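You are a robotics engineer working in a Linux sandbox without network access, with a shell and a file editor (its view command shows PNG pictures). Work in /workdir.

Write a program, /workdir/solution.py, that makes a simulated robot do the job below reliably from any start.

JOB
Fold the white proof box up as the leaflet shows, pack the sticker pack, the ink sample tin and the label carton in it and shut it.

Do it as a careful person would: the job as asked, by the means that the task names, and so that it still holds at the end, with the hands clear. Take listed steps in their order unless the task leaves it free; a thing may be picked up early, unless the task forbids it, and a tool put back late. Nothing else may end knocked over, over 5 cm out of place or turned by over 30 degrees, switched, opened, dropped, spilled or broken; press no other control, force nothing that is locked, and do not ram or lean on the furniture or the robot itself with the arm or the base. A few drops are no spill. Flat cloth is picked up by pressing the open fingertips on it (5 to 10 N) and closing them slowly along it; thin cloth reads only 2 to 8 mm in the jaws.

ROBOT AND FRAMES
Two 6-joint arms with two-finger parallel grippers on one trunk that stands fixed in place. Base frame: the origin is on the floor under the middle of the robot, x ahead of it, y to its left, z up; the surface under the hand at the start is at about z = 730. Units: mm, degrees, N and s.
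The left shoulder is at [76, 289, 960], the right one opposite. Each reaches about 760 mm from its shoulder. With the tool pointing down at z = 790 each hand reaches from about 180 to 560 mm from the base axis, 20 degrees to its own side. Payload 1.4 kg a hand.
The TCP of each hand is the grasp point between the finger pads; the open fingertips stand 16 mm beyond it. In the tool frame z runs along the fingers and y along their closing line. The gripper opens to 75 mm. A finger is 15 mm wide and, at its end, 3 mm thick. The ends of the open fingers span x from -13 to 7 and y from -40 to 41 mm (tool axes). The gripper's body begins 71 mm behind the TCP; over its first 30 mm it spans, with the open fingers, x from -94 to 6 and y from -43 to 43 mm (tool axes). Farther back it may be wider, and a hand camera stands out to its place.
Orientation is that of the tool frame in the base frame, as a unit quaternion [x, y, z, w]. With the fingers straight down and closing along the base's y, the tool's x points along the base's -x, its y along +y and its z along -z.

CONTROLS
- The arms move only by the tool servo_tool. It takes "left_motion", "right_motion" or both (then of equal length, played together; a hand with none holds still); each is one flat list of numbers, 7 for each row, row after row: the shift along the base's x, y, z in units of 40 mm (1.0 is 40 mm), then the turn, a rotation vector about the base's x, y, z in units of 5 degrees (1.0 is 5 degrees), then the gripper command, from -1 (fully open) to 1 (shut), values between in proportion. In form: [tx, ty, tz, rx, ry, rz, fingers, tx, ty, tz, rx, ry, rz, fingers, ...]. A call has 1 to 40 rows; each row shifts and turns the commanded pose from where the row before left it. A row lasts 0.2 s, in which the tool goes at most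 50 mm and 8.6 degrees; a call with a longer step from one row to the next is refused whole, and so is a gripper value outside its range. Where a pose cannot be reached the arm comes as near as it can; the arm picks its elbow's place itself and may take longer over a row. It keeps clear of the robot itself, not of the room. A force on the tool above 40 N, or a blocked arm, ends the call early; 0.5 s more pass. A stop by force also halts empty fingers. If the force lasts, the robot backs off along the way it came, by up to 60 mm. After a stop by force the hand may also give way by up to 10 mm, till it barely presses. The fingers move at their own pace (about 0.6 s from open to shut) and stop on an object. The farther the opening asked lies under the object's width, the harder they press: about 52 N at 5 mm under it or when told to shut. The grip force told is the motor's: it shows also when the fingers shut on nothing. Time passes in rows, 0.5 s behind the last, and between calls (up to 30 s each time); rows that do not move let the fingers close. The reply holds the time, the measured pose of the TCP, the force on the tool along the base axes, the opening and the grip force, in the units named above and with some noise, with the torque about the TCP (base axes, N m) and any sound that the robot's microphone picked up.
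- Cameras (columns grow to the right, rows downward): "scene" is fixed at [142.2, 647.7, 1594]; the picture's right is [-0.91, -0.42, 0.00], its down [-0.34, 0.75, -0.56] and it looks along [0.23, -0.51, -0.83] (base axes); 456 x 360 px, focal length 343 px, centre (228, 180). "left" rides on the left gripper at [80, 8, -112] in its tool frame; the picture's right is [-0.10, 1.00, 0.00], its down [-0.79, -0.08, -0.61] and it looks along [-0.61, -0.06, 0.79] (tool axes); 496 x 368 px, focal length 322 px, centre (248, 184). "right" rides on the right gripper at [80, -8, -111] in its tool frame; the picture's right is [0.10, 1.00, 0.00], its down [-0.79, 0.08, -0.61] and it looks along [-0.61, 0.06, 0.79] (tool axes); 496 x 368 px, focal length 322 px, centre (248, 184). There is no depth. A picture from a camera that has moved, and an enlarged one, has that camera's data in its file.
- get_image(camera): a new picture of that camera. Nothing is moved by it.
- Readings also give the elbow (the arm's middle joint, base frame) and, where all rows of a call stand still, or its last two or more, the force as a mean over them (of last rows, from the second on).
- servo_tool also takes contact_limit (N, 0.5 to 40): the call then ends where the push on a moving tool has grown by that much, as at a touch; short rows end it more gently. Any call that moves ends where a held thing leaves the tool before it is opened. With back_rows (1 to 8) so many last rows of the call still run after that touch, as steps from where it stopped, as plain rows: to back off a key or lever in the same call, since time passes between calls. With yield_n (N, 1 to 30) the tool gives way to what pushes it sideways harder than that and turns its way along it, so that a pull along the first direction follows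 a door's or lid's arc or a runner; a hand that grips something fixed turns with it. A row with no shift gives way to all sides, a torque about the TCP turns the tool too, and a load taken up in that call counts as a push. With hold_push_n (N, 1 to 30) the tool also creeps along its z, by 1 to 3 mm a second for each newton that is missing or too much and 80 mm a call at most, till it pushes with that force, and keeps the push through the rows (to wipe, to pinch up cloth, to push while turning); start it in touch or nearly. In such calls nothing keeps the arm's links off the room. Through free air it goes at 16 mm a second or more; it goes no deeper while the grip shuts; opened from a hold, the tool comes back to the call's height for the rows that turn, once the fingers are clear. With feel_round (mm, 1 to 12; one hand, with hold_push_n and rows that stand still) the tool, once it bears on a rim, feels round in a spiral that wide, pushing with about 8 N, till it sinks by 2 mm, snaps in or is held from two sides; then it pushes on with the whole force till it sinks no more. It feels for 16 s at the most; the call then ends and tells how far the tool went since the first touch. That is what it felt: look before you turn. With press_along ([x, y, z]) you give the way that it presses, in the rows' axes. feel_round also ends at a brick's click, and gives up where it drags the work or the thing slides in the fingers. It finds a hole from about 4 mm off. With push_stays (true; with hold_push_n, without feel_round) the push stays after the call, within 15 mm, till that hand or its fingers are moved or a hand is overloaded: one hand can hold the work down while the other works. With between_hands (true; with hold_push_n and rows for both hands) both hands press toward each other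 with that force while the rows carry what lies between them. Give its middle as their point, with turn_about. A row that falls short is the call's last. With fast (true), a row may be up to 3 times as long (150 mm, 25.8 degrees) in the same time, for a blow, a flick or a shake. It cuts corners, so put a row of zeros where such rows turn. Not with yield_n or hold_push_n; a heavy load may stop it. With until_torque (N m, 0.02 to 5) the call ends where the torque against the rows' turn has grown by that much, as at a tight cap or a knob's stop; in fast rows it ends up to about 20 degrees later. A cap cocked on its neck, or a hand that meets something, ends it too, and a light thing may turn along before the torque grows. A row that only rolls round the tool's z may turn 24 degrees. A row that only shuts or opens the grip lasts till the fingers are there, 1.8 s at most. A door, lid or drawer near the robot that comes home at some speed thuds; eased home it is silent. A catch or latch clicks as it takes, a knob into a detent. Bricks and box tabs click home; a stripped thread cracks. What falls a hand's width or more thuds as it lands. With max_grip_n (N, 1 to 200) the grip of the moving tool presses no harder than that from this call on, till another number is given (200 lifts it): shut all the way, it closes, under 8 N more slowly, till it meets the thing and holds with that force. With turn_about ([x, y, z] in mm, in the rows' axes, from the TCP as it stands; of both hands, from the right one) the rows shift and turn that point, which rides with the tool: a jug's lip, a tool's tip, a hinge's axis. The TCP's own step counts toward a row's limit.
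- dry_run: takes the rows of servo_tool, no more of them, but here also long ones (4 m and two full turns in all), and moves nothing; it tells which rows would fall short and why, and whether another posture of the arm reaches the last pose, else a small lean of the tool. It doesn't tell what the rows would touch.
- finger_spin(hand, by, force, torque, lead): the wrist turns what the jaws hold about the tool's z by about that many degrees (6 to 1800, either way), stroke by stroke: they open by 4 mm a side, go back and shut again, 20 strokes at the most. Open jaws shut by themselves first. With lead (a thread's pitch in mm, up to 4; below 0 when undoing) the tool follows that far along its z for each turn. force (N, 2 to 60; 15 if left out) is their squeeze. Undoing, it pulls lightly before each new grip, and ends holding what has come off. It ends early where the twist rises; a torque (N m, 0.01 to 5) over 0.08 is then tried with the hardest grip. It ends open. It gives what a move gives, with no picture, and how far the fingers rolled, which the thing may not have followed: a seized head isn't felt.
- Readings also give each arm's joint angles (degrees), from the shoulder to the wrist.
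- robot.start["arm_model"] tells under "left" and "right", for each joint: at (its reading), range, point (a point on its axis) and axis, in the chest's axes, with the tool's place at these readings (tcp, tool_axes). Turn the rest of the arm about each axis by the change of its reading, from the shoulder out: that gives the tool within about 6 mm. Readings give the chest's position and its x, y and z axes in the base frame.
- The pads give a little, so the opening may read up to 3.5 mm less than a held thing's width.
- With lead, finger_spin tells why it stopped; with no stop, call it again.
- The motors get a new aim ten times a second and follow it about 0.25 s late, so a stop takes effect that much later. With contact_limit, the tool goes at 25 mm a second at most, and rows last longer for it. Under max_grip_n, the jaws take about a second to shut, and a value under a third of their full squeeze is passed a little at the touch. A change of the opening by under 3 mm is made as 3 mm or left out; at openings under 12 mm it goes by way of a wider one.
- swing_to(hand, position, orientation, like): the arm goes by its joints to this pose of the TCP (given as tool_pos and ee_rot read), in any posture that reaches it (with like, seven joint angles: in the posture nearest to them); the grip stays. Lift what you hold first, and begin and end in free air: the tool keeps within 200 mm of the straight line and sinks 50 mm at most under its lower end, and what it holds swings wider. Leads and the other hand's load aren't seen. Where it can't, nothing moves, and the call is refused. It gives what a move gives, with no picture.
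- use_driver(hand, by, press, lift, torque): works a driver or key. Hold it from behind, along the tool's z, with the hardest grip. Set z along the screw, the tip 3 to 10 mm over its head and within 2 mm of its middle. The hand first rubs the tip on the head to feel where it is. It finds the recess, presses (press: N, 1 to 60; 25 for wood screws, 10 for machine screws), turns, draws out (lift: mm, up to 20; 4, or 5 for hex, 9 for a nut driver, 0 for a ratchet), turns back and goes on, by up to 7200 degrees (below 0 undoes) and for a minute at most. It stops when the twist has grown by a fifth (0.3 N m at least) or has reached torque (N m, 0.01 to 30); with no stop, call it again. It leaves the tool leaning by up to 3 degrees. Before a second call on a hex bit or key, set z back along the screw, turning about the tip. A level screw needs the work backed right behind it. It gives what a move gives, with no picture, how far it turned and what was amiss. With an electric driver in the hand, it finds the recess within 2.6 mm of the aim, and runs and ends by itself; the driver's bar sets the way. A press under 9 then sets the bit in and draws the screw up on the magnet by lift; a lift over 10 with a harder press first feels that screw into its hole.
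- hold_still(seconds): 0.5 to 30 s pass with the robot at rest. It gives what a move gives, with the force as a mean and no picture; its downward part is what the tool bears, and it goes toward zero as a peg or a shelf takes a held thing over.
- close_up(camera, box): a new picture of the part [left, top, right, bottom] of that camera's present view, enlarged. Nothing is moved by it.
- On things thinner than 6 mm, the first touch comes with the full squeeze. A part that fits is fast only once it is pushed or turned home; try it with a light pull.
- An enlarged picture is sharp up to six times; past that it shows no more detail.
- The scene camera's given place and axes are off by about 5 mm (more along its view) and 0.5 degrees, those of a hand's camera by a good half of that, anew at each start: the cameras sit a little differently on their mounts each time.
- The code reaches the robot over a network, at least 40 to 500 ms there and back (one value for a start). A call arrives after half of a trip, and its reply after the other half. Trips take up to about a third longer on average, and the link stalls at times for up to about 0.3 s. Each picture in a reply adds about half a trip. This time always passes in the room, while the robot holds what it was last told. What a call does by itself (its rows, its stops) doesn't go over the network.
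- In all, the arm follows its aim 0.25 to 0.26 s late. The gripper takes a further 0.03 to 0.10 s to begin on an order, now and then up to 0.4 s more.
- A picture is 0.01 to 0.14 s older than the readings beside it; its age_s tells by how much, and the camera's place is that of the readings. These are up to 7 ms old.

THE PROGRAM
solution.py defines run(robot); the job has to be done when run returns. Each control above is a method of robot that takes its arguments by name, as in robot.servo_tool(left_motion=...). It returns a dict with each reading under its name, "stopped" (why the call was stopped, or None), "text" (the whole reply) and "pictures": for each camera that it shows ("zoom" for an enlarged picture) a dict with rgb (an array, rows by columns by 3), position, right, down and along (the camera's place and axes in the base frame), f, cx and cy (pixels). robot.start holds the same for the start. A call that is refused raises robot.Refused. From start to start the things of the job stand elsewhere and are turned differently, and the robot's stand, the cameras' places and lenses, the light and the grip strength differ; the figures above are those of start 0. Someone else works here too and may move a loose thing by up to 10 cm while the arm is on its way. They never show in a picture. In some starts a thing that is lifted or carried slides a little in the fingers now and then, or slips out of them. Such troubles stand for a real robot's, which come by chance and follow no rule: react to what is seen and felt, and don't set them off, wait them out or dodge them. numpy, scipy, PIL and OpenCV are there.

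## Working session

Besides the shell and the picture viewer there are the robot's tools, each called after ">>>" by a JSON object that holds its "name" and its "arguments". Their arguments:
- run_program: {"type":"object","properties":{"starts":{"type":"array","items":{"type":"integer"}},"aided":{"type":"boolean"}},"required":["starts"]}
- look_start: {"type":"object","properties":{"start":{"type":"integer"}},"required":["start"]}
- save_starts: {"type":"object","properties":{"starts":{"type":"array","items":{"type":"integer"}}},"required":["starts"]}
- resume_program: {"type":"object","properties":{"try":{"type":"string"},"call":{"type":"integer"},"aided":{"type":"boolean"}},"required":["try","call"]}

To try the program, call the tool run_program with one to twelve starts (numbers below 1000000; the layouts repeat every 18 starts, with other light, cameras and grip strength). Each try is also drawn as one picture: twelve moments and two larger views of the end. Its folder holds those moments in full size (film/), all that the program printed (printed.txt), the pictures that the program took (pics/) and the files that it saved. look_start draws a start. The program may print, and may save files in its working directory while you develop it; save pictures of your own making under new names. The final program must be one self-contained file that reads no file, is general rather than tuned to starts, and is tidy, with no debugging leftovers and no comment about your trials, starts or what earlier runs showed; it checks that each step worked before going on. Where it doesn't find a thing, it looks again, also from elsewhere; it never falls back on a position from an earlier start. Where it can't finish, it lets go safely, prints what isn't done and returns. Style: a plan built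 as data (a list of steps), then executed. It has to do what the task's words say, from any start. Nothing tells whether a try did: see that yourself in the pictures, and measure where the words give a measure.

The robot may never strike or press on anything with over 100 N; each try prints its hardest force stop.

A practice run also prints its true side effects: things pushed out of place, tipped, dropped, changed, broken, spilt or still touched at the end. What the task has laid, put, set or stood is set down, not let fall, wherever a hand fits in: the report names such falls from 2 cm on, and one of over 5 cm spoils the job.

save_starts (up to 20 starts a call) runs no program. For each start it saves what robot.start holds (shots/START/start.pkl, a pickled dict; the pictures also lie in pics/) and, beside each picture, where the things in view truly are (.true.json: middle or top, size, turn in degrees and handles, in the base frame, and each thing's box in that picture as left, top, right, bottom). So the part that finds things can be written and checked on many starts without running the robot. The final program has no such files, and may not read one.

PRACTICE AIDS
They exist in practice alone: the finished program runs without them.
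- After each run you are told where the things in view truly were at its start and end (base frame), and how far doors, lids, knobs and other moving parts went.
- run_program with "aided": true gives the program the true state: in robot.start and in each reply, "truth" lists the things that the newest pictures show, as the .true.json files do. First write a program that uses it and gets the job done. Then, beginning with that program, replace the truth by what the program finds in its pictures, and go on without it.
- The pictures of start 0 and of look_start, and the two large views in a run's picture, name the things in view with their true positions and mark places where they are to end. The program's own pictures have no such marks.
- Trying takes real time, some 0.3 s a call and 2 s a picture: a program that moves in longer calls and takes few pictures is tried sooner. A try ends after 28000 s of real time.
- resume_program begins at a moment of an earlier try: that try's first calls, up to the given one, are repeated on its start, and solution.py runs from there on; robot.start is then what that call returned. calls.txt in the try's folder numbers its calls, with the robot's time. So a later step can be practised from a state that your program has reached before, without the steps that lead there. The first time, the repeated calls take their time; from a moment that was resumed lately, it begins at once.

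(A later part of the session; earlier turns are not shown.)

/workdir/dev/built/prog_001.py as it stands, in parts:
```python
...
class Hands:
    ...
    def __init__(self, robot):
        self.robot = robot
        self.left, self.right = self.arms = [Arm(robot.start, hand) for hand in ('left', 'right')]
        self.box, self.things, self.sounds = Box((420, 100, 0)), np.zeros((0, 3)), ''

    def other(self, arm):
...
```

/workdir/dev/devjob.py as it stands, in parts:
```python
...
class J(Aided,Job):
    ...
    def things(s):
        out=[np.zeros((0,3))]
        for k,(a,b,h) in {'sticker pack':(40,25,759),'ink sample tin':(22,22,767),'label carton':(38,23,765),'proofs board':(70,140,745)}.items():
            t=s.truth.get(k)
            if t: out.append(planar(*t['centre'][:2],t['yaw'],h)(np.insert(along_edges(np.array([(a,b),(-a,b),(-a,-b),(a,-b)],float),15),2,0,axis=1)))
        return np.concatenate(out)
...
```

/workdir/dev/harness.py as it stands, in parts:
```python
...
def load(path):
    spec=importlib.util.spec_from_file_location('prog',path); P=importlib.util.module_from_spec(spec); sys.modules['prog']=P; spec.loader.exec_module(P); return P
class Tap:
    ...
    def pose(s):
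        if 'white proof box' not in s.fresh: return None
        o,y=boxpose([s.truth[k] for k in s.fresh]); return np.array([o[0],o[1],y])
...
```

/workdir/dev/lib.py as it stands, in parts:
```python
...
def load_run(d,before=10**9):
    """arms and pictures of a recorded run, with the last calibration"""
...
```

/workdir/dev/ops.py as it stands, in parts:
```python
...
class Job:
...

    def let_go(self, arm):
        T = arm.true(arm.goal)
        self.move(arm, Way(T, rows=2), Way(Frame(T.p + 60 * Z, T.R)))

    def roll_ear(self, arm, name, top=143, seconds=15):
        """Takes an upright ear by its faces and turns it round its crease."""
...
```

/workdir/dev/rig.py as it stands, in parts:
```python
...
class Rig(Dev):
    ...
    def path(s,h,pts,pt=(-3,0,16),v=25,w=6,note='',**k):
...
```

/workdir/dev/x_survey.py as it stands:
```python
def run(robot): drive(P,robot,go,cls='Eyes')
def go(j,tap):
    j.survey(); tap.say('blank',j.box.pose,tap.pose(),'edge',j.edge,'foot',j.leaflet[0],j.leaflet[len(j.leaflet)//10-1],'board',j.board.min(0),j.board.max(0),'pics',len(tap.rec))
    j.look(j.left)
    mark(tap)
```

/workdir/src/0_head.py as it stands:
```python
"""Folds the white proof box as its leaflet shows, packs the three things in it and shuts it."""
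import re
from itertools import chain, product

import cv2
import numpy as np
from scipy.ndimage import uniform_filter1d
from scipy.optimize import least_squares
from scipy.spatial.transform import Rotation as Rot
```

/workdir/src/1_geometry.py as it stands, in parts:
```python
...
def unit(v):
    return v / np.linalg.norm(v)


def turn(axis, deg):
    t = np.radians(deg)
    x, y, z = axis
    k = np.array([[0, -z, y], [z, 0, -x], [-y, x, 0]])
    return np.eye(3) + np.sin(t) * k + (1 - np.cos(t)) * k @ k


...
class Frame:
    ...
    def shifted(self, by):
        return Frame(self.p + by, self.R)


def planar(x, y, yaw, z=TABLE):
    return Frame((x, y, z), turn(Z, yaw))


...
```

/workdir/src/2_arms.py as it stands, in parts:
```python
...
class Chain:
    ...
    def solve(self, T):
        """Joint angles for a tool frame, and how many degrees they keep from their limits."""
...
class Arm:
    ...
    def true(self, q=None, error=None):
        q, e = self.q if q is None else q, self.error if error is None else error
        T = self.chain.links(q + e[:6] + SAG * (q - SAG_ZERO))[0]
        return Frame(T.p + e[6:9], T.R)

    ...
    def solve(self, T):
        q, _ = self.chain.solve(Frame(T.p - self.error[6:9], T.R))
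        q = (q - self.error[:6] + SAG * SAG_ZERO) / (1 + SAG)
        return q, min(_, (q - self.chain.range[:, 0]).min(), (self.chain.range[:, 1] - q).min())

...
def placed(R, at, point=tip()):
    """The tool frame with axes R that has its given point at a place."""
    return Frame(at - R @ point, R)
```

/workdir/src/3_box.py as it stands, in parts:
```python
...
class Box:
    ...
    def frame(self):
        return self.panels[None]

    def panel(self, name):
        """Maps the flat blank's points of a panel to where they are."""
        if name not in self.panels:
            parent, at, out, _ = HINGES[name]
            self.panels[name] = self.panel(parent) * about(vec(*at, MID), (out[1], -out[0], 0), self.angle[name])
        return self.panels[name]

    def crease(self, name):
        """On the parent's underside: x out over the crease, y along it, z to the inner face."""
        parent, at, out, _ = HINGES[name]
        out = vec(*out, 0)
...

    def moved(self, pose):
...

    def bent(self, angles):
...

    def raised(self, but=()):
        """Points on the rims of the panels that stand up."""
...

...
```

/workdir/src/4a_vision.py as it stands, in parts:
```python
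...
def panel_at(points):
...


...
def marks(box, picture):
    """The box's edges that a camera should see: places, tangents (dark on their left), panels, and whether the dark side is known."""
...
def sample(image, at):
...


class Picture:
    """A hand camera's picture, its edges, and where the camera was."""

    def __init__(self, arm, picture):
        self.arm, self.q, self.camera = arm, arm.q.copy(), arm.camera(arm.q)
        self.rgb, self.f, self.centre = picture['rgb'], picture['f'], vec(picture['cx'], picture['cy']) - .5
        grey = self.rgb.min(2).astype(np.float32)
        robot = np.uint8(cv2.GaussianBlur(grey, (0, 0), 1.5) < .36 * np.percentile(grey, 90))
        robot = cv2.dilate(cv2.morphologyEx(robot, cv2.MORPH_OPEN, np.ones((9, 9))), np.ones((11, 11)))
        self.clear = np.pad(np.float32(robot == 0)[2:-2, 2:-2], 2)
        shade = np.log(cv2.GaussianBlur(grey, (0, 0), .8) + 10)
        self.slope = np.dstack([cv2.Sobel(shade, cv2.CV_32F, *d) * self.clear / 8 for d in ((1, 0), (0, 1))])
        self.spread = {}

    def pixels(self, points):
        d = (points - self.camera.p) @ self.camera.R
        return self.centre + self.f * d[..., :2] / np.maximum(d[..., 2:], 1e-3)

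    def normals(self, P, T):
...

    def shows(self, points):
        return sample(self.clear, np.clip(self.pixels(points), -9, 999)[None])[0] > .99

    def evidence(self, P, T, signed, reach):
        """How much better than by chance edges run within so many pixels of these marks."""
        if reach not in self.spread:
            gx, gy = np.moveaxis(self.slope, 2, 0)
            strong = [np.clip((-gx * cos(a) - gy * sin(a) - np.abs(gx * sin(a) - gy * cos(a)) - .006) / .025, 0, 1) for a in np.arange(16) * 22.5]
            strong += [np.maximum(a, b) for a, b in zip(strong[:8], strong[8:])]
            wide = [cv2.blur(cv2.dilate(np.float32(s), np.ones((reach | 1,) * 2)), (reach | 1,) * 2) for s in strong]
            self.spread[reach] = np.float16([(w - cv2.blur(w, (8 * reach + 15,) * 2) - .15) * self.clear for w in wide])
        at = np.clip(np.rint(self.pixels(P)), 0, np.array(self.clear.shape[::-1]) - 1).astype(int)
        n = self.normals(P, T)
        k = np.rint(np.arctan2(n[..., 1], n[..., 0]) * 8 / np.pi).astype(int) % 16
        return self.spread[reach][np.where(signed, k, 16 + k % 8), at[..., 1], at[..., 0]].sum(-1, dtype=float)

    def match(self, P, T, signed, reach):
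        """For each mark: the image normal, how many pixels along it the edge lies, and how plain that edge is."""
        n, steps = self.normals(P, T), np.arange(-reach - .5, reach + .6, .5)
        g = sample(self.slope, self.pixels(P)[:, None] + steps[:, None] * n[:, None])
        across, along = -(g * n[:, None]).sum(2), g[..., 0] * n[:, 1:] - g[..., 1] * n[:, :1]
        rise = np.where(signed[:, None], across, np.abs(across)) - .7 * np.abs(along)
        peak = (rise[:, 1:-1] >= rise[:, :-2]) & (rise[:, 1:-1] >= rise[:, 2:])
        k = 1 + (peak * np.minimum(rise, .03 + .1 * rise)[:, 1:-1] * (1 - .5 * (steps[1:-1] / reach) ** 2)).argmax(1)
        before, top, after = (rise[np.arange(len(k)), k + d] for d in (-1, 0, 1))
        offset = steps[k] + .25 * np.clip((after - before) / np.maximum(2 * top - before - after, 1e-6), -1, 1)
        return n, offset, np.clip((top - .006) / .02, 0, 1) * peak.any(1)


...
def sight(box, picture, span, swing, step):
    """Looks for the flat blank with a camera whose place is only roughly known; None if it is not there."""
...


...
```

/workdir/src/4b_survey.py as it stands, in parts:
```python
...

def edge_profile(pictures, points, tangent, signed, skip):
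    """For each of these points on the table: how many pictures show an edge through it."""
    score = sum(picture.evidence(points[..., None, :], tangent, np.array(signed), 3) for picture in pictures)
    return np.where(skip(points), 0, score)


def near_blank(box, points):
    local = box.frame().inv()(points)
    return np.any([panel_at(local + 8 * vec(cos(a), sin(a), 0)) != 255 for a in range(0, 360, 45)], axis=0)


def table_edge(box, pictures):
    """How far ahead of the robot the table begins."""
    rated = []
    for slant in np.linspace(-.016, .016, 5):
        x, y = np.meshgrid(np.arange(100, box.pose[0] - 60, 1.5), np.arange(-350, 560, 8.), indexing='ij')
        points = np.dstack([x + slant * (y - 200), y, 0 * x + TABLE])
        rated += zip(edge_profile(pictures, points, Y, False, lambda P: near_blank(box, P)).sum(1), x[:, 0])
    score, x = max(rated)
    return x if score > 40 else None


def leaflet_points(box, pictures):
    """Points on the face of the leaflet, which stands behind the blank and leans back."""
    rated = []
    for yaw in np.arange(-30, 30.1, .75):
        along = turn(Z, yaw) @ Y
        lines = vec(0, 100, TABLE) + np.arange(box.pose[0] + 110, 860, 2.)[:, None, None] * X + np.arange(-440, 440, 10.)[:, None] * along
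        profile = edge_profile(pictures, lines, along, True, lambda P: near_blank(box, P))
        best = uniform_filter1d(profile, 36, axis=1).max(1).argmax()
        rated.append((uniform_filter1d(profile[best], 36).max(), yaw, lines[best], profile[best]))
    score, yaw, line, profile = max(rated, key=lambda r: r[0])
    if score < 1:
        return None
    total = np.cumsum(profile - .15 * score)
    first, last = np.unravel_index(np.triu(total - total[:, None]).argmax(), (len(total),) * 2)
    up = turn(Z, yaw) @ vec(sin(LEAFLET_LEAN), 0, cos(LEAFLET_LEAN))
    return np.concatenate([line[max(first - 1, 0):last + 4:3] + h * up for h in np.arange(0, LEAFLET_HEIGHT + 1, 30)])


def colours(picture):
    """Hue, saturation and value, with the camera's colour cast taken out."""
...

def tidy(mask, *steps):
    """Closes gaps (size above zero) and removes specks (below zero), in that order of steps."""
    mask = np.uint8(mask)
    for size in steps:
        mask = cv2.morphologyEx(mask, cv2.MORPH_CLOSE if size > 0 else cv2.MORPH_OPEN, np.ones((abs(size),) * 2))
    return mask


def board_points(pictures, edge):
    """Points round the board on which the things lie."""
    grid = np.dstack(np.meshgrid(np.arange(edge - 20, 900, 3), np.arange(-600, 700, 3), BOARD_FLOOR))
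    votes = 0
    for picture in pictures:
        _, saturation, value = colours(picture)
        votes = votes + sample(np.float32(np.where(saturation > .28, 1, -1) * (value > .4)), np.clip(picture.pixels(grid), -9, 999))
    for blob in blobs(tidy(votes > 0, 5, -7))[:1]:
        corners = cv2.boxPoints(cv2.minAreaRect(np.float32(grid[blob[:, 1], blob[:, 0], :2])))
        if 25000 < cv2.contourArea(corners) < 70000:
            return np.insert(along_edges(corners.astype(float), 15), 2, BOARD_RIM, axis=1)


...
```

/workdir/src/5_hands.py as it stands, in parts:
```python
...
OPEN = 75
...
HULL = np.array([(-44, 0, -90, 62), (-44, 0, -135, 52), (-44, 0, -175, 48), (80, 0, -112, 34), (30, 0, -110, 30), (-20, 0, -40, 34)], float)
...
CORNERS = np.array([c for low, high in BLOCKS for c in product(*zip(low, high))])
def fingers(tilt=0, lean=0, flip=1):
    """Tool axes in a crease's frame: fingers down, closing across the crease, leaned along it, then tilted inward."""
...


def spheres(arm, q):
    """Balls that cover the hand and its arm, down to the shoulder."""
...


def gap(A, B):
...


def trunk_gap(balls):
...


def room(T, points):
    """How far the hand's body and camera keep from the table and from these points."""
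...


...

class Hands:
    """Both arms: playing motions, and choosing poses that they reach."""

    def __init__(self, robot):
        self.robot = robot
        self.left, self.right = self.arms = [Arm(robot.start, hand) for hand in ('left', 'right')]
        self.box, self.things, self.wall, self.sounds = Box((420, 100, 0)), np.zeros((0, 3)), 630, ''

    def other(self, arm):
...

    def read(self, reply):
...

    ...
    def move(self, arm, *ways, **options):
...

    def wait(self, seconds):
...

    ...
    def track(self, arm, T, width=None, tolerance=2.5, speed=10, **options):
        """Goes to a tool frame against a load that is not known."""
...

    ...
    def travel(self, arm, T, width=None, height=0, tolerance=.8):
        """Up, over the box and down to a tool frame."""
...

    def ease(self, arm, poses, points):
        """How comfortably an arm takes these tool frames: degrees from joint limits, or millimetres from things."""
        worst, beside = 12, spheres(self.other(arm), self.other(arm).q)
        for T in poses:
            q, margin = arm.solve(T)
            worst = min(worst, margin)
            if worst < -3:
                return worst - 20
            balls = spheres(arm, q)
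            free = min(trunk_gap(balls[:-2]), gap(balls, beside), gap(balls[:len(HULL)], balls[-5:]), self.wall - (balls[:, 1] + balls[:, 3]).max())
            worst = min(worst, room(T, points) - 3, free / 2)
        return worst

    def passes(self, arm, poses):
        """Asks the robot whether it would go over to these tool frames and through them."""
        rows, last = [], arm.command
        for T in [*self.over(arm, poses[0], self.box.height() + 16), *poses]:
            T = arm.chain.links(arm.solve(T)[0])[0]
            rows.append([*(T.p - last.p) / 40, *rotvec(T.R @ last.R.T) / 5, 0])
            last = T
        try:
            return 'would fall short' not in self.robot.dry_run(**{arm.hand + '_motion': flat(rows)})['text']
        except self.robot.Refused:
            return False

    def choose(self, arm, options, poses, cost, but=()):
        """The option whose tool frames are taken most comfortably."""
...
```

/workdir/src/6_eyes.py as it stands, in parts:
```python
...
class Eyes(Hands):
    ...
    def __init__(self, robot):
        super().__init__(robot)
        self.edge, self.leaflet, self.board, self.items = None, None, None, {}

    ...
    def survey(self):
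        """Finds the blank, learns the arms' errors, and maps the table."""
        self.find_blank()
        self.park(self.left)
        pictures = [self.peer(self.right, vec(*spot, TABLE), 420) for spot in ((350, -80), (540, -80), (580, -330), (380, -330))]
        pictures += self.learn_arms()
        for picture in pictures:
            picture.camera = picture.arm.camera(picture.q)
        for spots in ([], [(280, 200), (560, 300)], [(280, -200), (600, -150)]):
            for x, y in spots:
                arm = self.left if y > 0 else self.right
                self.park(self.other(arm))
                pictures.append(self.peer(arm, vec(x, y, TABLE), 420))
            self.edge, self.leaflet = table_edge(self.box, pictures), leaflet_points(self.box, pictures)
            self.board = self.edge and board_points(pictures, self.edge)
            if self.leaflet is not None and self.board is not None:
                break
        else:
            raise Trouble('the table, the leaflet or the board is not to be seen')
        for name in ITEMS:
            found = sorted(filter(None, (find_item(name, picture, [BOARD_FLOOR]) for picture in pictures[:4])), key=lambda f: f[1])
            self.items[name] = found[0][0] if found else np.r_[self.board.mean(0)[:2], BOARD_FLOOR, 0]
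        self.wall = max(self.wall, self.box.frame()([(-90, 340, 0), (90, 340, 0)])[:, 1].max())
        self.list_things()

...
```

```bash
cd /workdir; python3 - <<'EOF'
p='src/4a_vision.py'; s=open(p).read()
old=s[s.index("    def evidence(self"):s.index("    def match(self")]
new='''    @lru_cache(maxsize=4)
    def spread(self, reach):
        """For 16 directions, and 8 of either sign: by how many percent edges within so many pixels are commoner than by chance."""
        (gx, gy), size = np.moveaxis(self.slope, 2, 0), (reach | 1,) * 2
        maps = np.zeros((24, *gx.shape), np.int8)
        for k in range(24):
            c, s = np.float32((cos(22.5 * k), sin(22.5 * k)))
            across = -gx * c - gy * s
            strong = np.clip(((across if k < 16 else np.abs(across)) - np.abs(gx * s - gy * c) - .006) / .025, 0, 1)
            wide = cv2.blur(cv2.dilate(strong, np.ones(size)), size)
            maps[k] = np.rint(100 * (wide - cv2.blur(wide, (8 * reach + 15,) * 2) - .15) * self.clear)
        return maps

    def evidence(self, P, T, signed, reach):
        """How much better than by chance edges run within so many pixels of these marks."""
        at = np.clip(np.rint(self.pixels(P)), 0, np.array(self.clear.shape[::-1]) - 1).astype(int)
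        n = self.normals(P, T)
        k = np.rint(np.arctan2(n[..., 1], n[..., 0]) * 8 / np.pi).astype(int) % 16
        return self.spread(reach)[np.where(signed, k, 16 + k % 8), at[..., 1], at[..., 0]].sum(-1, dtype=float) / 100

'''
s=s.replace(old,new).replace("        self.spread = {}\n","")
open(p,'w').write(s)
p='src/0_head.py'; s=open(p).read()
s=s.replace("import re\n","import re\nfrom functools import lru_cache\n"); open(p,'w').write(s)
p='src/4b_survey.py'; s=open(p).read()
old=s[s.index("def edge_profile"):s.index("    if score < 1:")]
new='''def near_blank(box, points):
    local = box.frame().inv()(points)
    return np.any([panel_at(local + 8 * vec(cos(a), sin(a), 0)) != 255 for a in range(0, 360, 45)], axis=0)


def edge_profiles(box, pictures, fans, signed):
    """For each point of these fans of lines on the table: how many pictures show an edge along the line through it."""
    profiles = np.zeros(fans.shape[:-1], np.float32)
    for picture in pictures:
        for profile, lines in zip(profiles, fans):
            profile += picture.evidence(lines[..., None, :], lines[0, 1] - lines[0, 0], np.array(signed), 3)
    return profiles * [~near_blank(box, lines) for lines in fans]


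def fan(xs, y, yaws, half, step):
    """Lines on the table through each x at this y, for each of these turns from the y axis."""
    return np.float32([vec(0, y, TABLE) + xs[:, None, None] * X + np.arange(-half, half, step)[:, None] * (turn(Z, yaw) @ Y) for yaw in yaws])


def table_edge(box, pictures):
    """How far ahead of the robot the table begins."""
    xs = np.arange(100, box.pose[0] - 60, 1.5)
    scores = edge_profiles(box, pictures, fan(xs, 105, np.linspace(-.9, .9, 5), 455, 8), False).sum(2).max(0)
    return xs[scores.argmax()] if scores.max() > 40 else None


def leaflet_points(box, pictures):
    """Points on the face of the leaflet, which stands behind the blank and leans back."""
    yaws = np.arange(-30, 30.1, .75)
    lines = fan(np.arange(box.pose[0] + 110, 860, 2), 100, yaws, 440, 10)
    profiles = edge_profiles(box, pictures, lines, True)
    scores = uniform_filter1d(profiles, 36, axis=2).max(2)
    best = np.unravel_index(scores.argmax(), scores.shape)
    score, yaw, line, profile = scores[best], yaws[best[0]], lines[best], profiles[best]
'''
s=s.replace(old,new); open(p,'w').write(s)
EOF
cat > /tmp/t.py <<'EOF'
import sys,resource; sys.path.insert(0,'/workdir/dev')
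from lib import *
print(resource.getrusage(0).ru_maxrss/1e3)
for s in (10,12):
    arms,rec,st=load_run(f'075_start{s}')
    pics=[x['p'] for x in rec]; box=Box(rec[-1]['pose']); t=time.time()
    e=table_edge(box,pics); t1=time.time(); l=leaflet_points(box,pics); t2=time.time(); b=board_points(pics,e)
    print(s,e,l[0],t1-t,t2-t1,time.time()-t2,resource.getrusage(0).ru_maxrss/1e3)
    p=Picture(arms['left'],st['pictures']['left']); t=time.time(); f=sight(Box((420,100,0)),p,250,180,10); print(f and f.box.pose,time.time()-t,resource.getrusage(0).ru_maxrss/1e3)
    del rec,pics
EOF
python3 /tmp/t.py
```

```text
99.592
10 263.5 [ 724.4 -132.6  730. ] 1.4848599433898926 7.440477609634399 0.3074989318847656 246.02
None 4.445303916931152 258.548
12 247.0 [ 732.2 -125.   730. ] 1.4846186637878418 5.857070684432983 0.32290172576904297 258.548
None 4.866995811462402 260.104
```

```bash
cd /workdir; python3 - <<'EOF'
p='src/4a_vision.py'; s=open(p).read()
old=s[s.index("        grey = self.rgb.min(2)"):s.index("    def pixels(self")]
new='''        grey = cv2.GaussianBlur(np.float32(self.rgb.min(2)), (0, 0), 1.5)
        robot = cv2.dilate(tidy(grey < .36 * np.percentile(grey, 90), -9), np.ones((11, 11)))
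        self.clear = np.pad(np.uint8(robot == 0)[2:-2, 2:-2], 2)

    @lru_cache(maxsize=4)
    def slope(self):
        shade = np.log(cv2.GaussianBlur(np.float32(self.rgb.min(2)), (0, 0), .8) + 10)
        return np.dstack([cv2.Sobel(shade, cv2.CV_32F, *d) * self.clear / 8 for d in ((1, 0), (0, 1))])

'''
s=s.replace(old,new).replace("np.moveaxis(self.slope, 2, 0)","np.moveaxis(self.slope(), 2, 0)").replace("sample(self.slope,","sample(self.slope(),").replace("[None])[0] > .99","[None])[0] > 0")
q=open('src/4b_survey.py').read(); t=q[q.index("def tidy"):q.index("def board_points")]
open('src/4b_survey.py','w').write(q.replace(t,''))
s=s.replace("class Picture:",t+"class Picture:")
open(p,'w').write(s)

p='src/0_head.py'; s=open(p).read()
s=s.replace("import re\nfrom functools import lru_cache\n","import re\nfrom collections import namedtuple\nfrom contextlib import suppress\nfrom functools import lru_cache, partial, wraps\n").replace("from scipy.spatial.transform","from scipy.spatial import cKDTree\nfrom scipy.spatial.transform"); open(p,'w').write(s)

p='src/5_hands.py'; s=open(p).read()
s=s.replace('''class Hands:''','''Reach = namedtuple('Reach', 'arm options poses cost but', defaults=[()])


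def action(steps):
    """An action first yields what its hand has to reach, and goes on with the option that is chosen."""
    @wraps(steps)
    def do(self, *args):
        running = steps(self, *args)
        with suppress(StopIteration):
            running.send(self.choose(*next(running)))
    do.reach = lambda self, *args: next(steps(self, *args))
    return do


class Hands:''')
s=s.replace("self.box, self.things, self.wall, self.sounds = Box((420, 100, 0)), np.zeros((0, 3)), 630, ''","self.box, self.things, self.sounds = Box((420, 100, 0)), np.zeros((0, 3)), ''\n        self.edge, self.wall = 0, 630       # where the table begins (x), and how far to the left it is known to be free (y)")
old=s[s.index("    def ease(self"):s.index("    def passes(self")]
new='''    def ease(self, arm, poses, points, alone=False):
        """How comfortably an arm takes these tool frames: degrees from joint limits, or millimetres from things."""
        worst, postures = 12, []
        for T in poses:
            q, margin = arm.solve(T)
            x, _, z = T(tip())
            worst = min(worst, margin, max(x - self.edge + 16, z - TABLE - 20))
            if worst < 0:
                return worst - 20
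            postures.append(q)
        beside = spheres(self.other(arm), self.other(arm).q)
        for T, q in zip(poses, postures):
            balls = spheres(arm, q)
            free = min(trunk_gap(balls[:-2]), gap(balls[:len(HULL)], balls[-5:]), self.wall - (balls[:, 1] + balls[:, 3]).max())
            worst = min(worst, room(T, points) - 3, free / 2, 99 if alone else gap(balls, beside) / 2)
        return worst

'''
s=s.replace(old,new)
s=s.replace('''    def ease(self''','''    def let_go(self, arm):
        T = arm.true(arm.goal)
        self.move(arm, Way(T, rows=2), Way(T.shifted(60 * Z)))

    def ease(self''')
open(p,'w').write(s)
p='src/6_eyes.py'; s=open(p).read()
s=s.replace("self.edge, self.leaflet, self.board, self.items = None, None, None, {}","self.leaflet, self.board, self.items = None, None, {}")
s=s.replace('''            self.edge, self.leaflet = table_edge(self.box, pictures), leaflet_points(self.box, pictures)
''','''            self.edge, self.leaflet = table_edge(self.box, pictures), leaflet_points(self.box, pictures)
''').replace("self.board = self.edge and board_points(pictures, self.edge)\n            if self.leaflet is not None","self.board = board_points(pictures, self.edge)\n            if self.edge and self.leaflet is not None")
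open(p,'w').write(s)
p='src/4b_survey.py'; s=open(p).read()
s=s.replace("if scores.max() > 40 else None","if scores.max() > 40 else 0").replace('"""How far ahead of the robot the table begins."""','"""How far ahead of the robot the table begins; 0 if that is not seen."""')
open(p,'w').write(s)
EOF
cat > src/7_folding.py <<'EOF'
# ---------------------------------------------------------------- folding

SPRING = .59    # the share of its deepest fold that a crease keeps
ALONG = {'side': (-40, -20, 0, 20, 40), 'wall': (-15, 0, 15), 'wing': (-20, 0, 20), 'flap': (-20, 0, 20)}


def corner_drop(lean):
    """How far a leaning finger's corner stands out under the middle of its end."""
    return 5 * abs(sin(lean))


class Folder(Eyes):
    """Moving the blank, and folding its panels."""

    @action
    def slide(self, arm, pose):
        """Presses on the box's floor with the open fingertips and slides it to a place."""
        def grips(yaw, lean):
            return [F * placed(turn(Z, yaw) @ fingers(0, lean), (3 + corner_drop(lean)) * Z) for F in (self.box.frame(), planar(*pose))]
        T0, T1 = grips(*(yield Reach(arm, product(range(0, 360, 30), range(-30, 31, 15)), grips, lambda yaw, lean: .2 * abs(lean))))
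        down = [(tip(), -14 * Z)]
        drag = [(tip(), -14 * Z + 6 * (T1.p - T0.p) / (10 + np.linalg.norm(T1.p - T0.p)))]
        self.travel(arm, T0.shifted(20 * Z), OPEN, tolerance=3)
        self.move(arm, Way(T0, speed=10), Way(T0, push=down), Way(T0, push=drag), Way(T1, push=drag, speed=12), Way(T1, push=drag, rows=3))
        T = arm.true()
        self.move(arm, Way(T, push=down, rows=2), Way(T, rows=1), Way(T.shifted(45 * Z)))
        self.box = self.box.moved(pose)

    @action
    def hold(self, arm, at, away, force=16):
        """Presses the blank down with the shut fingertips, the hand leaning away from the work."""
        B = self.box.frame()

        def pose(yaw, lean, z=2):
            return B * placed(turn(Z, yaw) @ fingers(0, lean), vec(*at, z + corner_drop(lean)))

        def cost(yaw, lean):
            return -.25 * ((B.inv() * pose(yaw, lean))(CORNERS)[:, :2] @ unit(vec(*away))).min()
        how = yield Reach(arm, product(range(0, 360, 15), range(-40, 41, 10)), lambda *how: [pose(*how), pose(*how, 70)], cost)
        self.travel(arm, pose(*how, 15), 0, tolerance=3)
        self.move(arm, Way(pose(*how, 3), speed=10), Way(pose(*how), push=[(tip(), -force * Z)]))

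    @action
    def ratchet(self, arm, name, top, least=34, press=20):
        """One finger holds the blank down inside a crease, the other bites the panel's edge, and the hand tips over."""
        C, length, now = self.box.crease(name), HINGES[name][3], max(0, self.box.angle[name])
        first, last = (length * cis(a) + 8 for a in (now, top))
        span, tilts = first.real, {min(np.angle(last / first, True), t) for t in range(52, least - 1, -6)}

        def pose(along, flip, w, tilt, z=2):
            return C * placed(fingers(tilt, 0, flip), vec(-8, along, z), tip(-flip, w))

        def poses(along, flip, most):
            return [*(pose(along, flip, span, t) for t in (most, 0, most / 2)), pose(along, flip, span + 8, 0, 60)]

        def cost(along, flip, most):
            return .02 * abs(along) + .05 * arm.load(arm.solve(pose(along, flip, length, 25))[0], vec(0, 0, -20, 0, 0, 0))[1] - .8 * most
        along, flip, most = yield Reach(arm, product(ALONG[name[-4:]], (1, -1), tilts), poses, cost, [name])
        at = partial(pose, along, flip)

        def way(w, tilt, ask, down, lift=0, pull=0, **timing):
            return Way(at(w, tilt), ask, [(tip(-flip, w), -down * Z), (tip(flip, w), lift * Z - pull * C.R[:, 0])], **timing)
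        self.travel(arm, at(span + 9, -3, 14 + length * sin(now)), span + 9, tolerance=1.2)
        self.move(arm, Way(at(span + 9, -3, 4), speed=12), way(span + 9, -3, span + 9, press - 2, -6))
        self.move(arm, way(span, -3, span - 22, press - 2, -6, 3, rows=6), max_grip_n=14)
        held = np.clip(arm.opening, span - 8, span + 4)
        self.move(arm, *[way(held, t, span - 22, press + more, lift, pull, rows=2)
                         for t, more, lift, pull in ((3, 2, 2, 4), (9, 1, 3, 4), (18, 0, 4, 3))], max_grip_n=14)
        self.move(arm, *[way(held - .1 * (t - 18), t, span - 22, press - 1, 4, 2, rows=2) for t in np.linspace(18, most, 5)[1:]], max_grip_n=12)
        self.wait(6)
        w = min(arm.opening + 25, OPEN)
        self.move(arm, way(w, most, w, press, rows=3), way(w, 4, w, press, speed=24), Way(at(w, 4, 4)), Way(at(w, 4, 16 + length)), max_grip_n=45)

    @action
    def roll(self, arm, name, top, short=24):
        """Takes a standing panel by its faces and bends it over."""
        C, now = self.box.crease(name), self.box.angle[name]
        start, end = max(now, 75), min(88, SPRING * top + 8)

        def pose(along, flip, angle, r=10):
            return C * placed(fingers(angle - 90, 0, flip), vec(r * cos(angle), along, MID + r * sin(angle)))

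        def poses(along, flip, most):
            return [*(pose(along, flip, a) for a in np.linspace(most, start, 3)), pose(along, flip, start, 60)]
        along, flip, top = yield Reach(arm, product(ALONG[name[-4:]], (1, -1), top - np.arange(0, short + 1, 3)), poses,
                                       lambda along, flip, most: .02 * abs(along) - most, [name])
        at, w = partial(pose, along, flip), 26 + 2 * HINGES[name][3] * sin(start - now)
        self.travel(arm, at(start, 55), w, tolerance=1.5)
        self.move(arm, Way(at(start, 10 + w / 2 * cos(start)), speed=15), Way(at(start), 0, rows=6), max_grip_n=45)
        self.move(arm, *[Way(at(start + f * (top - start)), push=[(tip(), -(3 + 7 * f) * Z)], twist=-.6 * f * C.R[:, 1], rows=1) for f in np.linspace(0, 1, 16)])
        self.wait(12)
        self.move(arm, *[Way(at(a), rows=1) for a in np.linspace(top, end, 10)], Way(None, 30, rows=3), Way(at(end, 60)))

    @action
    def roll_ear(self, arm, name, top):
        """Takes an upright ear by its faces and turns it round its crease."""
        side, at, out, _ = HINGES[name]
        outward, start = np.sign(at[0]), self.box.angle[name]

        def pose(flip, lean, wall, angle, up=0):
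            R = np.array([np.cross(flip * Z, -outward * X), flip * Z, -outward * X]).T @ turn(Y, lean)
            return self.box.bent({side: wall, name: angle}).panel(name) * placed(R, vec(outward * (116 + up), at[1] + 36 * out[1], MID))

        def poses(*how):
            return [pose(*how, start, 50), *(pose(*how, a) for a in np.linspace(start, top, 4)), pose(*how, 80, 50)]
        how = yield Reach(arm, product((1, -1), (0, -10, 10, -20, 20), (84, 88)), poses, lambda flip, lean, wall: .2 * abs(lean) + .3 * (wall - 84))
        self.travel(arm, pose(*how, start, 36), 30, tolerance=2)
        self.move(arm, Way(pose(*how, start), speed=15))
        self.move(arm, Way(None, 0, rows=4), max_grip_n=24)
        self.move(arm, *[Way(pose(*how, a), rows=1) for a in np.linspace(start, top, 21)[1:]])
        self.wait(15)
        self.move(arm, *[Way(pose(*how, a), rows=1) for a in np.linspace(top, 78, 10)[1:]], Way(None, 24, rows=3), Way(pose(*how, 78, 50)))

    @action
    def roll_front(self, arm):
        """Lifts the front wall with one finger, then folds the inner wall over the ears and down between the fingers."""
        C = self.box.crease('front wall')
        edge = C.inv()(self.box.panel('inner wall')((0, -189.4, 0)))[0]

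        def pose(lean, flip, out, z, w, tilt):
            lean *= np.clip((70 - out) / 70, 0, 1)
            return C * placed(fingers(tilt, lean, flip), vec(out, -35, z + corner_drop(lean)), tip(-flip, w))
        # the inner fingertip's way out from the crease and up, the opening and the tilt
        under = [(edge + 14, 4, 0, -30), (edge - 8, 5, 0, -30), (edge - 12, 22, 0, -32), (72, 41, 0, -35), (56, 56, 0, -38),
                 (39, 68, 0, -40), (20, 76, 0, -40), (0, 80, 0, -35), (-14, 78, 0, -30)]
        over = [(-22, 68, 0, -25), (-25, 56, 50, -20), (-25, 45, 50, -15), (-22, 34, 40, -10)]
        down = [(-17, 18, 24, -5), (-9, 7, 12, 0)]
        how = yield Reach(arm, product((20, 30), (1, -1)), lambda *how: [pose(*how, *p) for p in (under[0], under[5], over[0], over[3], down[1])],
                          lambda lean, flip: .1 * lean)
        self.travel(arm, pose(*how, *under[0]), 0, tolerance=1.5)
        for p in under[1:] + over:
            self.track(arm, pose(*how, *p), p[2], max_grip_n=200)
        for p in down:
            self.track(arm, pose(*how, *p), p[2], max_grip_n=200)
        self.pinch = pose(*how, *down[-1])

    @action
    def press_top(self, arm, other):
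        """Presses on the front wall's top while the other hand eases the inner wall's tabs over their slots."""
        C = self.box.crease('front wall')

        def pose(yaw, lean, tilt, z):
            return C * placed(turn(Y, -tilt) @ turn(X, lean) @ turn(Z, yaw) @ fingers(), vec(-4, 72, z))
        how = yield Reach(arm, product((60, 90, 120, 240, 270, 300), (-20, -10), (10, 20)), lambda *how: [pose(*how, 70), pose(*how, 52)],
                          lambda yaw, lean, tilt: -.2 * (abs(lean) + tilt))
        self.travel(arm, pose(*how, 66), 0)
        self.move(arm, Way(pose(*how, 55), speed=8))
        for force, w in ((20, 12), (28, 11), (33, 14), (35, 0), (35, 12), (35, 16)):
            self.move(arm, Way(pose(*how, 53), push=[(tip(), -force * Z)]))
            self.move(other, Way(self.pinch, w, push=[(tip(), -5 * Z)], rows=8), max_grip_n=30)
            if self.sounds.count('click') >= 2:
                break
        self.let_go(arm)
EOF
cat > src/8_lid.py <<'EOF'
# ---------------------------------------------------------------- the lid

LID = ['lid', 'lid flap', 'left lid wing', 'right lid wing']


def on_lid(wall, lid, a, off=0):
    """How far back and how high a spot of the lid's outside is, a given way from its crease."""
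    spot = 86.5 + MID * 1j + 49.9 * cis(wall) + (a - (MID + off) * 1j) * cis(wall + lid * (a > 0))
    return spot.real, spot.imag


def on_flap(lid, flap, off=0):
    """The same for a spot near the end of the flap's outside, with the back wall upright."""
    spot = complex(*on_lid(90, lid, 163.1, -MID)) + (30 - (off - 2) * 1j) * cis(90 + lid + flap)
    return spot.real, spot.imag


class Closer(Folder):
    """Raising the lid and shutting it."""

    def midline(self, yaw, lean, v, z):
        """Shut fingertips at a place over the box's middle line, the hand leaning toward the back."""
        return self.box.frame() * placed(turn(X, -lean) @ turn(Z, yaw) @ fingers(), vec(0, v, z))

    @action
    def hold_floor(self, arm):
        how = yield Reach(arm, product((90, 270), (-20, -25)), lambda *how: [self.midline(*how, -15, z) for z in (70, 2)], lambda yaw, lean: .5 * lean)
        self.travel(arm, self.midline(*how, -15, 20), 0, tolerance=3)
        self.move(arm, Way(self.midline(*how, -15, 4), speed=10), Way(self.midline(*how, -15, 2), push=[(tip(), -22 * Z)]))

    @action
    def lift_lid(self, arm, top=45):
        """Lifts the lid by its flap, so that it stays high enough for a finger to get under it."""
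        flap = self.box.angle['lid flap']

        def pose(flip, lean, rise, up=0):
            R = np.array([np.cross(flip * Z, -Y), flip * Z, -Y]).T @ turn(Y, lean)
            box = self.box.bent({'back wall': .55 * rise, 'lid': .55 * rise, 'lid flap': flap + 4 * (rise > 5)})
            return box.panel('lid flap') * placed(R, vec(0, 309.5 + up, MID))
        how = yield Reach(arm, product((1, -1), (0, -15, 15)), lambda *how: [pose(*how, 0, 40), *(pose(*how, a) for a in (0, top / 2, top))],
                          lambda flip, lean: .3 * abs(lean))
        self.travel(arm, pose(*how, 0, 40), 30, tolerance=2)
        self.move(arm, Way(pose(*how, 0), speed=15), Way(None, 0, rows=5), max_grip_n=16)
        self.move(arm, *[Way(pose(*how, a), rows=1) for a in np.linspace(0, top, 14)])
        self.wait(10)
        self.move(arm, *[Way(pose(*how, a), rows=1) for a in np.linspace(top, .6 * top, 4)], Way(None, 36, rows=4), Way(pose(*how, .5 * top, 45)))

    @action
    def swing_lid(self, arm):
        """Pushes the lid up from under its far end."""
        wall, lid = self.box.angle['back wall'], self.box.angle['lid']
        path = [on_lid(wall, lid, 185, 20), on_lid(wall, lid, 146, 12), *(on_lid(.9 * a, 1.1 * a, 146) for a in np.linspace((wall + lid) / 2 + 2, 55, 10))]
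        how = yield Reach(arm, product([90], (35, 40, 45)), lambda *how: [self.midline(*how, *p) for p in path[::2]], lambda yaw, lean: .2 * abs(lean - 40), LID)
        self.travel(arm, self.midline(*how, *path[0]), 0, height=130, tolerance=3)
        self.move(arm, *[Way(self.midline(*how, *p), speed=20) for p in path[1:]])
        self.wait(10)
        self.move(arm, *[Way(self.midline(*how, *p), speed=20) for p in [*path[:4:-1], on_lid(18, 22, 146, 20), on_lid(18, 28, 200, 30)]])

    @action
    def stand_back_wall(self, arm):
        """Pushes the back wall upright from behind, near the lid's crease."""
        wall, lid = self.box.angle['back wall'], self.box.angle['lid']

        def pose(lean, angle, a, off=0):
            return self.midline(90, lean - .2 * (angle - 25), *on_lid(angle, lid, a, off))
        lean, = yield Reach(arm, product(range(45, 66, 5)), lambda lean: [pose(lean, wall, 100, 70), pose(lean, wall, 6), pose(lean, 90, -6)],
                            lambda lean: -3 * lean, LID)
        self.travel(arm, pose(lean, wall, 170, 60), 0, tolerance=5)
        self.move(arm, Way(pose(lean, wall, 100, 40)), Way(pose(lean, wall, 30, 14)), Way(pose(lean, wall, 6, 2), speed=10))
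        for angle in np.linspace(wall, 90, 7)[1:]:
            self.track(arm, pose(lean, angle, 6 - .2 * (angle - wall)))
        self.wait(12)
        arm.extra[:] = 0
        self.move(arm, Way(pose(lean, 50, 0, 25)), Way(pose(lean, 50, 100, 60)))

    @action
    def hold_front(self, arm):
        """A fingertip on the front wall's top keeps the box from sliding."""
        path = [(-80, 90), (-80, 53), on_flap(58, 62, 22), on_flap(79, 102)]
        self.front = yield Reach(arm, product((90, 270), (-55, -50)), lambda *how: [self.midline(*how, *p) for p in path], lambda yaw, lean: .2 * lean)
        self.travel(arm, self.midline(*self.front, -80, 64), 0, tolerance=1.5)
        T = self.midline(*self.front, -80, 55)
        self.move(arm, Way(T, speed=8), Way(T, push=[(tip(), -12 * Z)]))

    @action
    def close_lid(self, arm, other):
        """One fingertip brings the lid down from near its crease; the other hand steers the flap in behind the front wall."""
        wall, lid, back = self.box.angle['back wall'], self.box.angle['lid'], self.box.frame().R[:, 1]

        def pose(lean, wall, lid, off=0):
            return self.midline(90, lean - .3 * (wall + lid - 70), *on_lid(wall, lid, 24, off))
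        path = [*np.linspace((wall, lid), (91, lid + 22), 4), (91, 62)]
        lean, = yield Reach(arm, product((45, 50, 55)), lambda lean: [pose(lean, wall, lid, 40), *(pose(lean, *p) for p in path[::2]), pose(lean, 90, 80)],
                            lambda lean: .2 * abs(lean - 50), LID)
EOF
python3 build.py dev/x_survey.py; python3 - <<'EOF'
import sys; sys.path.insert(0,'/workdir/dev')
from lib import *
print('ok')
EOF
```

```text
ok
```

```bash
cd /workdir; cat > dev/maps.py <<'EOF'
import sys; sys.path.insert(0,'/workdir/dev')
from lib import *
class R: start=pickle.load(open('/workdir/shots/13/start.pkl','rb'))
j=Closer(R); L,Rt=j.arms; j.wall=900
def ok(a,*args):
    r=getattr(Closer,a).reach(j,*args); pts=j.box.raised(r.but)
    return any(j.ease(r.arm,r.poses(*o),pts,True)>2.5 for o in r.options)
S={'left side':86,'right side':86}; E={**S,**{k:83 for k in HINGES if 'ear' in k},'inner wall':24}
F={**E,'front wall':90,'wall top':90,'inner wall':90,'left side':90,'right side':90}; W={**F,'left lid wing':87,'right lid wing':87,'lid flap':60}
def side(n,base={}): return [(base,'ratchet',L,n,140,46),({**base,n:53},'roll',L,n,149,3)]
steps={'near':side('left side'),'far':side('right side'),
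 'ears':[(S,'roll_ear',L,n,143) for n in HINGES if 'ear' in n]+[(S,'hold',Rt,(0,-110),(0,-20))],
 'front':[(E,'ratchet',L,'inner wall',50,40),(E,'roll_front',Rt),(F,'press_top',L,Rt)],
 'wings':side('left lid wing',F)+side('right lid wing',F)+[(F,'ratchet',L,'lid flap',100,46)],
 'lid':[(W,'hold_floor',Rt),(W,'lift_lid',L),({**W,'back wall':12,'lid':12},'swing_lid',L),({**W,'back wall':20,'lid':30},'stand_back_wall',L)],
 'shut':[({**W,'back wall':44,'lid':29},*a) for a in (('hold_front',Rt),('close_lid',L,Rt))]}
xs=range(300,501,20); ys=range(300,19,-40); yaws=(-15,0,15,30,45)
for name in sys.argv[1:]:
    print(name,' rows y',list(ys),'cols x',list(xs),'yaws',yaws)
    for y in ys:
        line=''
        for yaw in yaws:
            for x in xs:
                c='#'
                for k,(ang,*a) in enumerate(steps[name]):
                    j.box=Box((x,y,yaw)).bent(ang)
                    if not ok(*a): c=str(k); break
                line+=c
            line+='  '
        print('%3d'%y,line)
EOF
(python3 dev/maps.py near far ears > /tmp/a.txt &  python3 dev/maps.py front wings lid shut > /tmp/b.txt; wait); cat /tmp/a.txt /tmp/b.txt
```

```text
near  rows y [300, 260, 220, 180, 140, 100, 60, 20] cols x [300, 320, 340, 360, 380, 400, 420, 440, 460, 480, 500] yaws (-15, 0, 15, 30, 45)
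300 001#1111000  00011110000  00##1111000  00###111000  01####11100  
260 00111110000  00011110000  00###111000  00###111000  01#####1110  
220 00111110000  00011110000  00##1111000  00###111100  01#####1110  
180 00111100000  00011110000  001#1110000  00####11100  01######111  
140 00111100000  00011110000  001#1110000  01####11100  01######111  
100 00111000000  00011000000  00111110000  01####11100  01######111  
 60 00110000000  00011000000  00111100000  01###111000  01######110  
 20 00000000000  00010000000  00111100000  011##111000  01######100  
far  rows y [300, 260, 220, 180, 140, 100, 60, 20] cols x [300, 320, 340, 360, 380, 400, 420, 440, 460, 480, 500] yaws (-15, 0, 15, 30, 45)
300 1#####11100  11###111100  1#####11100  #######1111  #######1110  
260 1#####11100  11###111100  ######11110  ########111  ########110  
220 11###111000  11###111100  #######1110  #######1100  ########110  
180 11##1111000  1####111100  #######1110  #######1100  ########110  
140 11##1110000  1####111000  #####1#1110  #######1100  ########110  
100 1##11110000  #####111000  #####110000  ######11000  ########110  
 60 1##11100000  ####1110000  ####1110000  ######11000  ########100  
 20 ##111000000  ##111010000  ###11100000  #####110000  #######1000  
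ears  rows y [300, 260, 220, 180, 140, 100, 60, 20] cols x [300, 320, 340, 360, 380, 400, 420, 440, 460, 480, 500] yaws (-15, 0, 15, 30, 45)
300 0000####331  00#######11  2222####111  22111111111  11111111111  
260 0000####311  00######111  2222####111  11111111111  11111111111  
220 0000####111  00######111  11111111111  11111111111  00100000000  
180 0000####111  00#####1111  11111111111  11111111111  00000000000  
140 0000##11111  00111111111  11111111111  00001011011  00000000000  
100 0000#111111  00111111111  11111111111  00000000000  00000000000  
 60 00001111111  00111111111  01111111111  00000000000  00000000000  
 20 00001111111  00111111111  00000000000  00000000000  00000000000  
front  rows y [300, 260, 220, 180, 140, 100, 60, 20] cols x [300, 320, 340, 360, 380, 400, 420, 440, 460, 480, 500] yaws (-15, 0, 15, 30, 45)
300 01111111111  11111111111  111#1111110  11111111000  11111110000  
260 01111111111  111###11111  11#####1100  ###11111000  11111111100  
220 0111####111  111######20  11######000  ####1110000  11111111000  
180 0111####222  111######00  11#####0000  ####1100000  11111110000  
140 0111####220  111#####000  11####00000  #####110000  #1111000000  
100 01111##2000  111###00000  11##0000000  #####000000  ##110000000  
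 60 01111#00000  111#0000000  11###000000  ###00000000  ##000000000  
 20 00100000000  10000000000  11000000000  00000000000  00000000000  
wings  rows y [300, 260, 220, 180, 140, 100, 60, 20] cols x [300, 320, 340, 360, 380, 400, 420, 440, 460, 480, 500] yaws (-15, 0, 15, 30, 45)
300 11100000000  11110000000  00011110000  00000111110  00000000001  
260 11100000000  01111000000  00011111000  00000001111  00000000001  
220 11110000000  01111100000  00001111100  00000000111  0000000000#  
180 #1110000000  00111110000  00000111100  00000000111  0000000000#  
140 #1111000000  00111110000  00000111110  00000000#11  0000000000#  
100 #1111000000  00111110000  00000111110  00000000##1  0000000000#  
 60 11110000000  00111110000  000001#1111  00000000##1  0000000000#  
 20 11110000000  00111110000  00000##1111  00000001###  0000000000#  
lid  rows y [300, 260, 220, 180, 140, 100, 60, 20] cols x [300, 320, 340, 360, 380, 400, 420, 440, 460, 480, 500] yaws (-15, 0, 15, 30, 45)
300 10000000000  20000000000  00000000000  00000000000  00000000000  
260 11111000000  22200000000  00000000000  00000000000  00000000000  
220 22111111000  #2200000000  30000000000  00000000000  00000000000  
180 22221111110  ####2200000  33#00000000  10000000000  00000000000  
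140 #2222211100  #######0000  33###000000  11100000000  10000000000  
100 ##222221111  #########00  1112###0000  11111000000  11000000000  
 60 ####2222111  ##########0  1112####000  11111100000  11110000000  
 20 #####222211  ###########  1112#####00  11111110000  11111000000  
shut  rows y [300, 260, 220, 180, 140, 100, 60, 20] cols x [300, 320, 340, 360, 380, 400, 420, 440, 460, 480, 500] yaws (-15, 0, 15, 30, 45)
300 01111111111  ###11111000  ####0000000  00000000000  00000000000  
260 01111111111  ######11110  11###000000  00000000000  00000000000  
220 0##11111111  ########111  111###00000  11000000000  00000000000  
180 0####111111  ##########1  111####0000  11100000000  00000000000  
140 0#####11111  ###########  111#####000  11100000000  00000000000  
100 0######1111  ###########  111#####000  11110000000  00000000000  
 60 0#######111  ###########  111######00  11110000000  00000000000  
 20 00######111  ###########  111######00  11110000000  00000000000  
```

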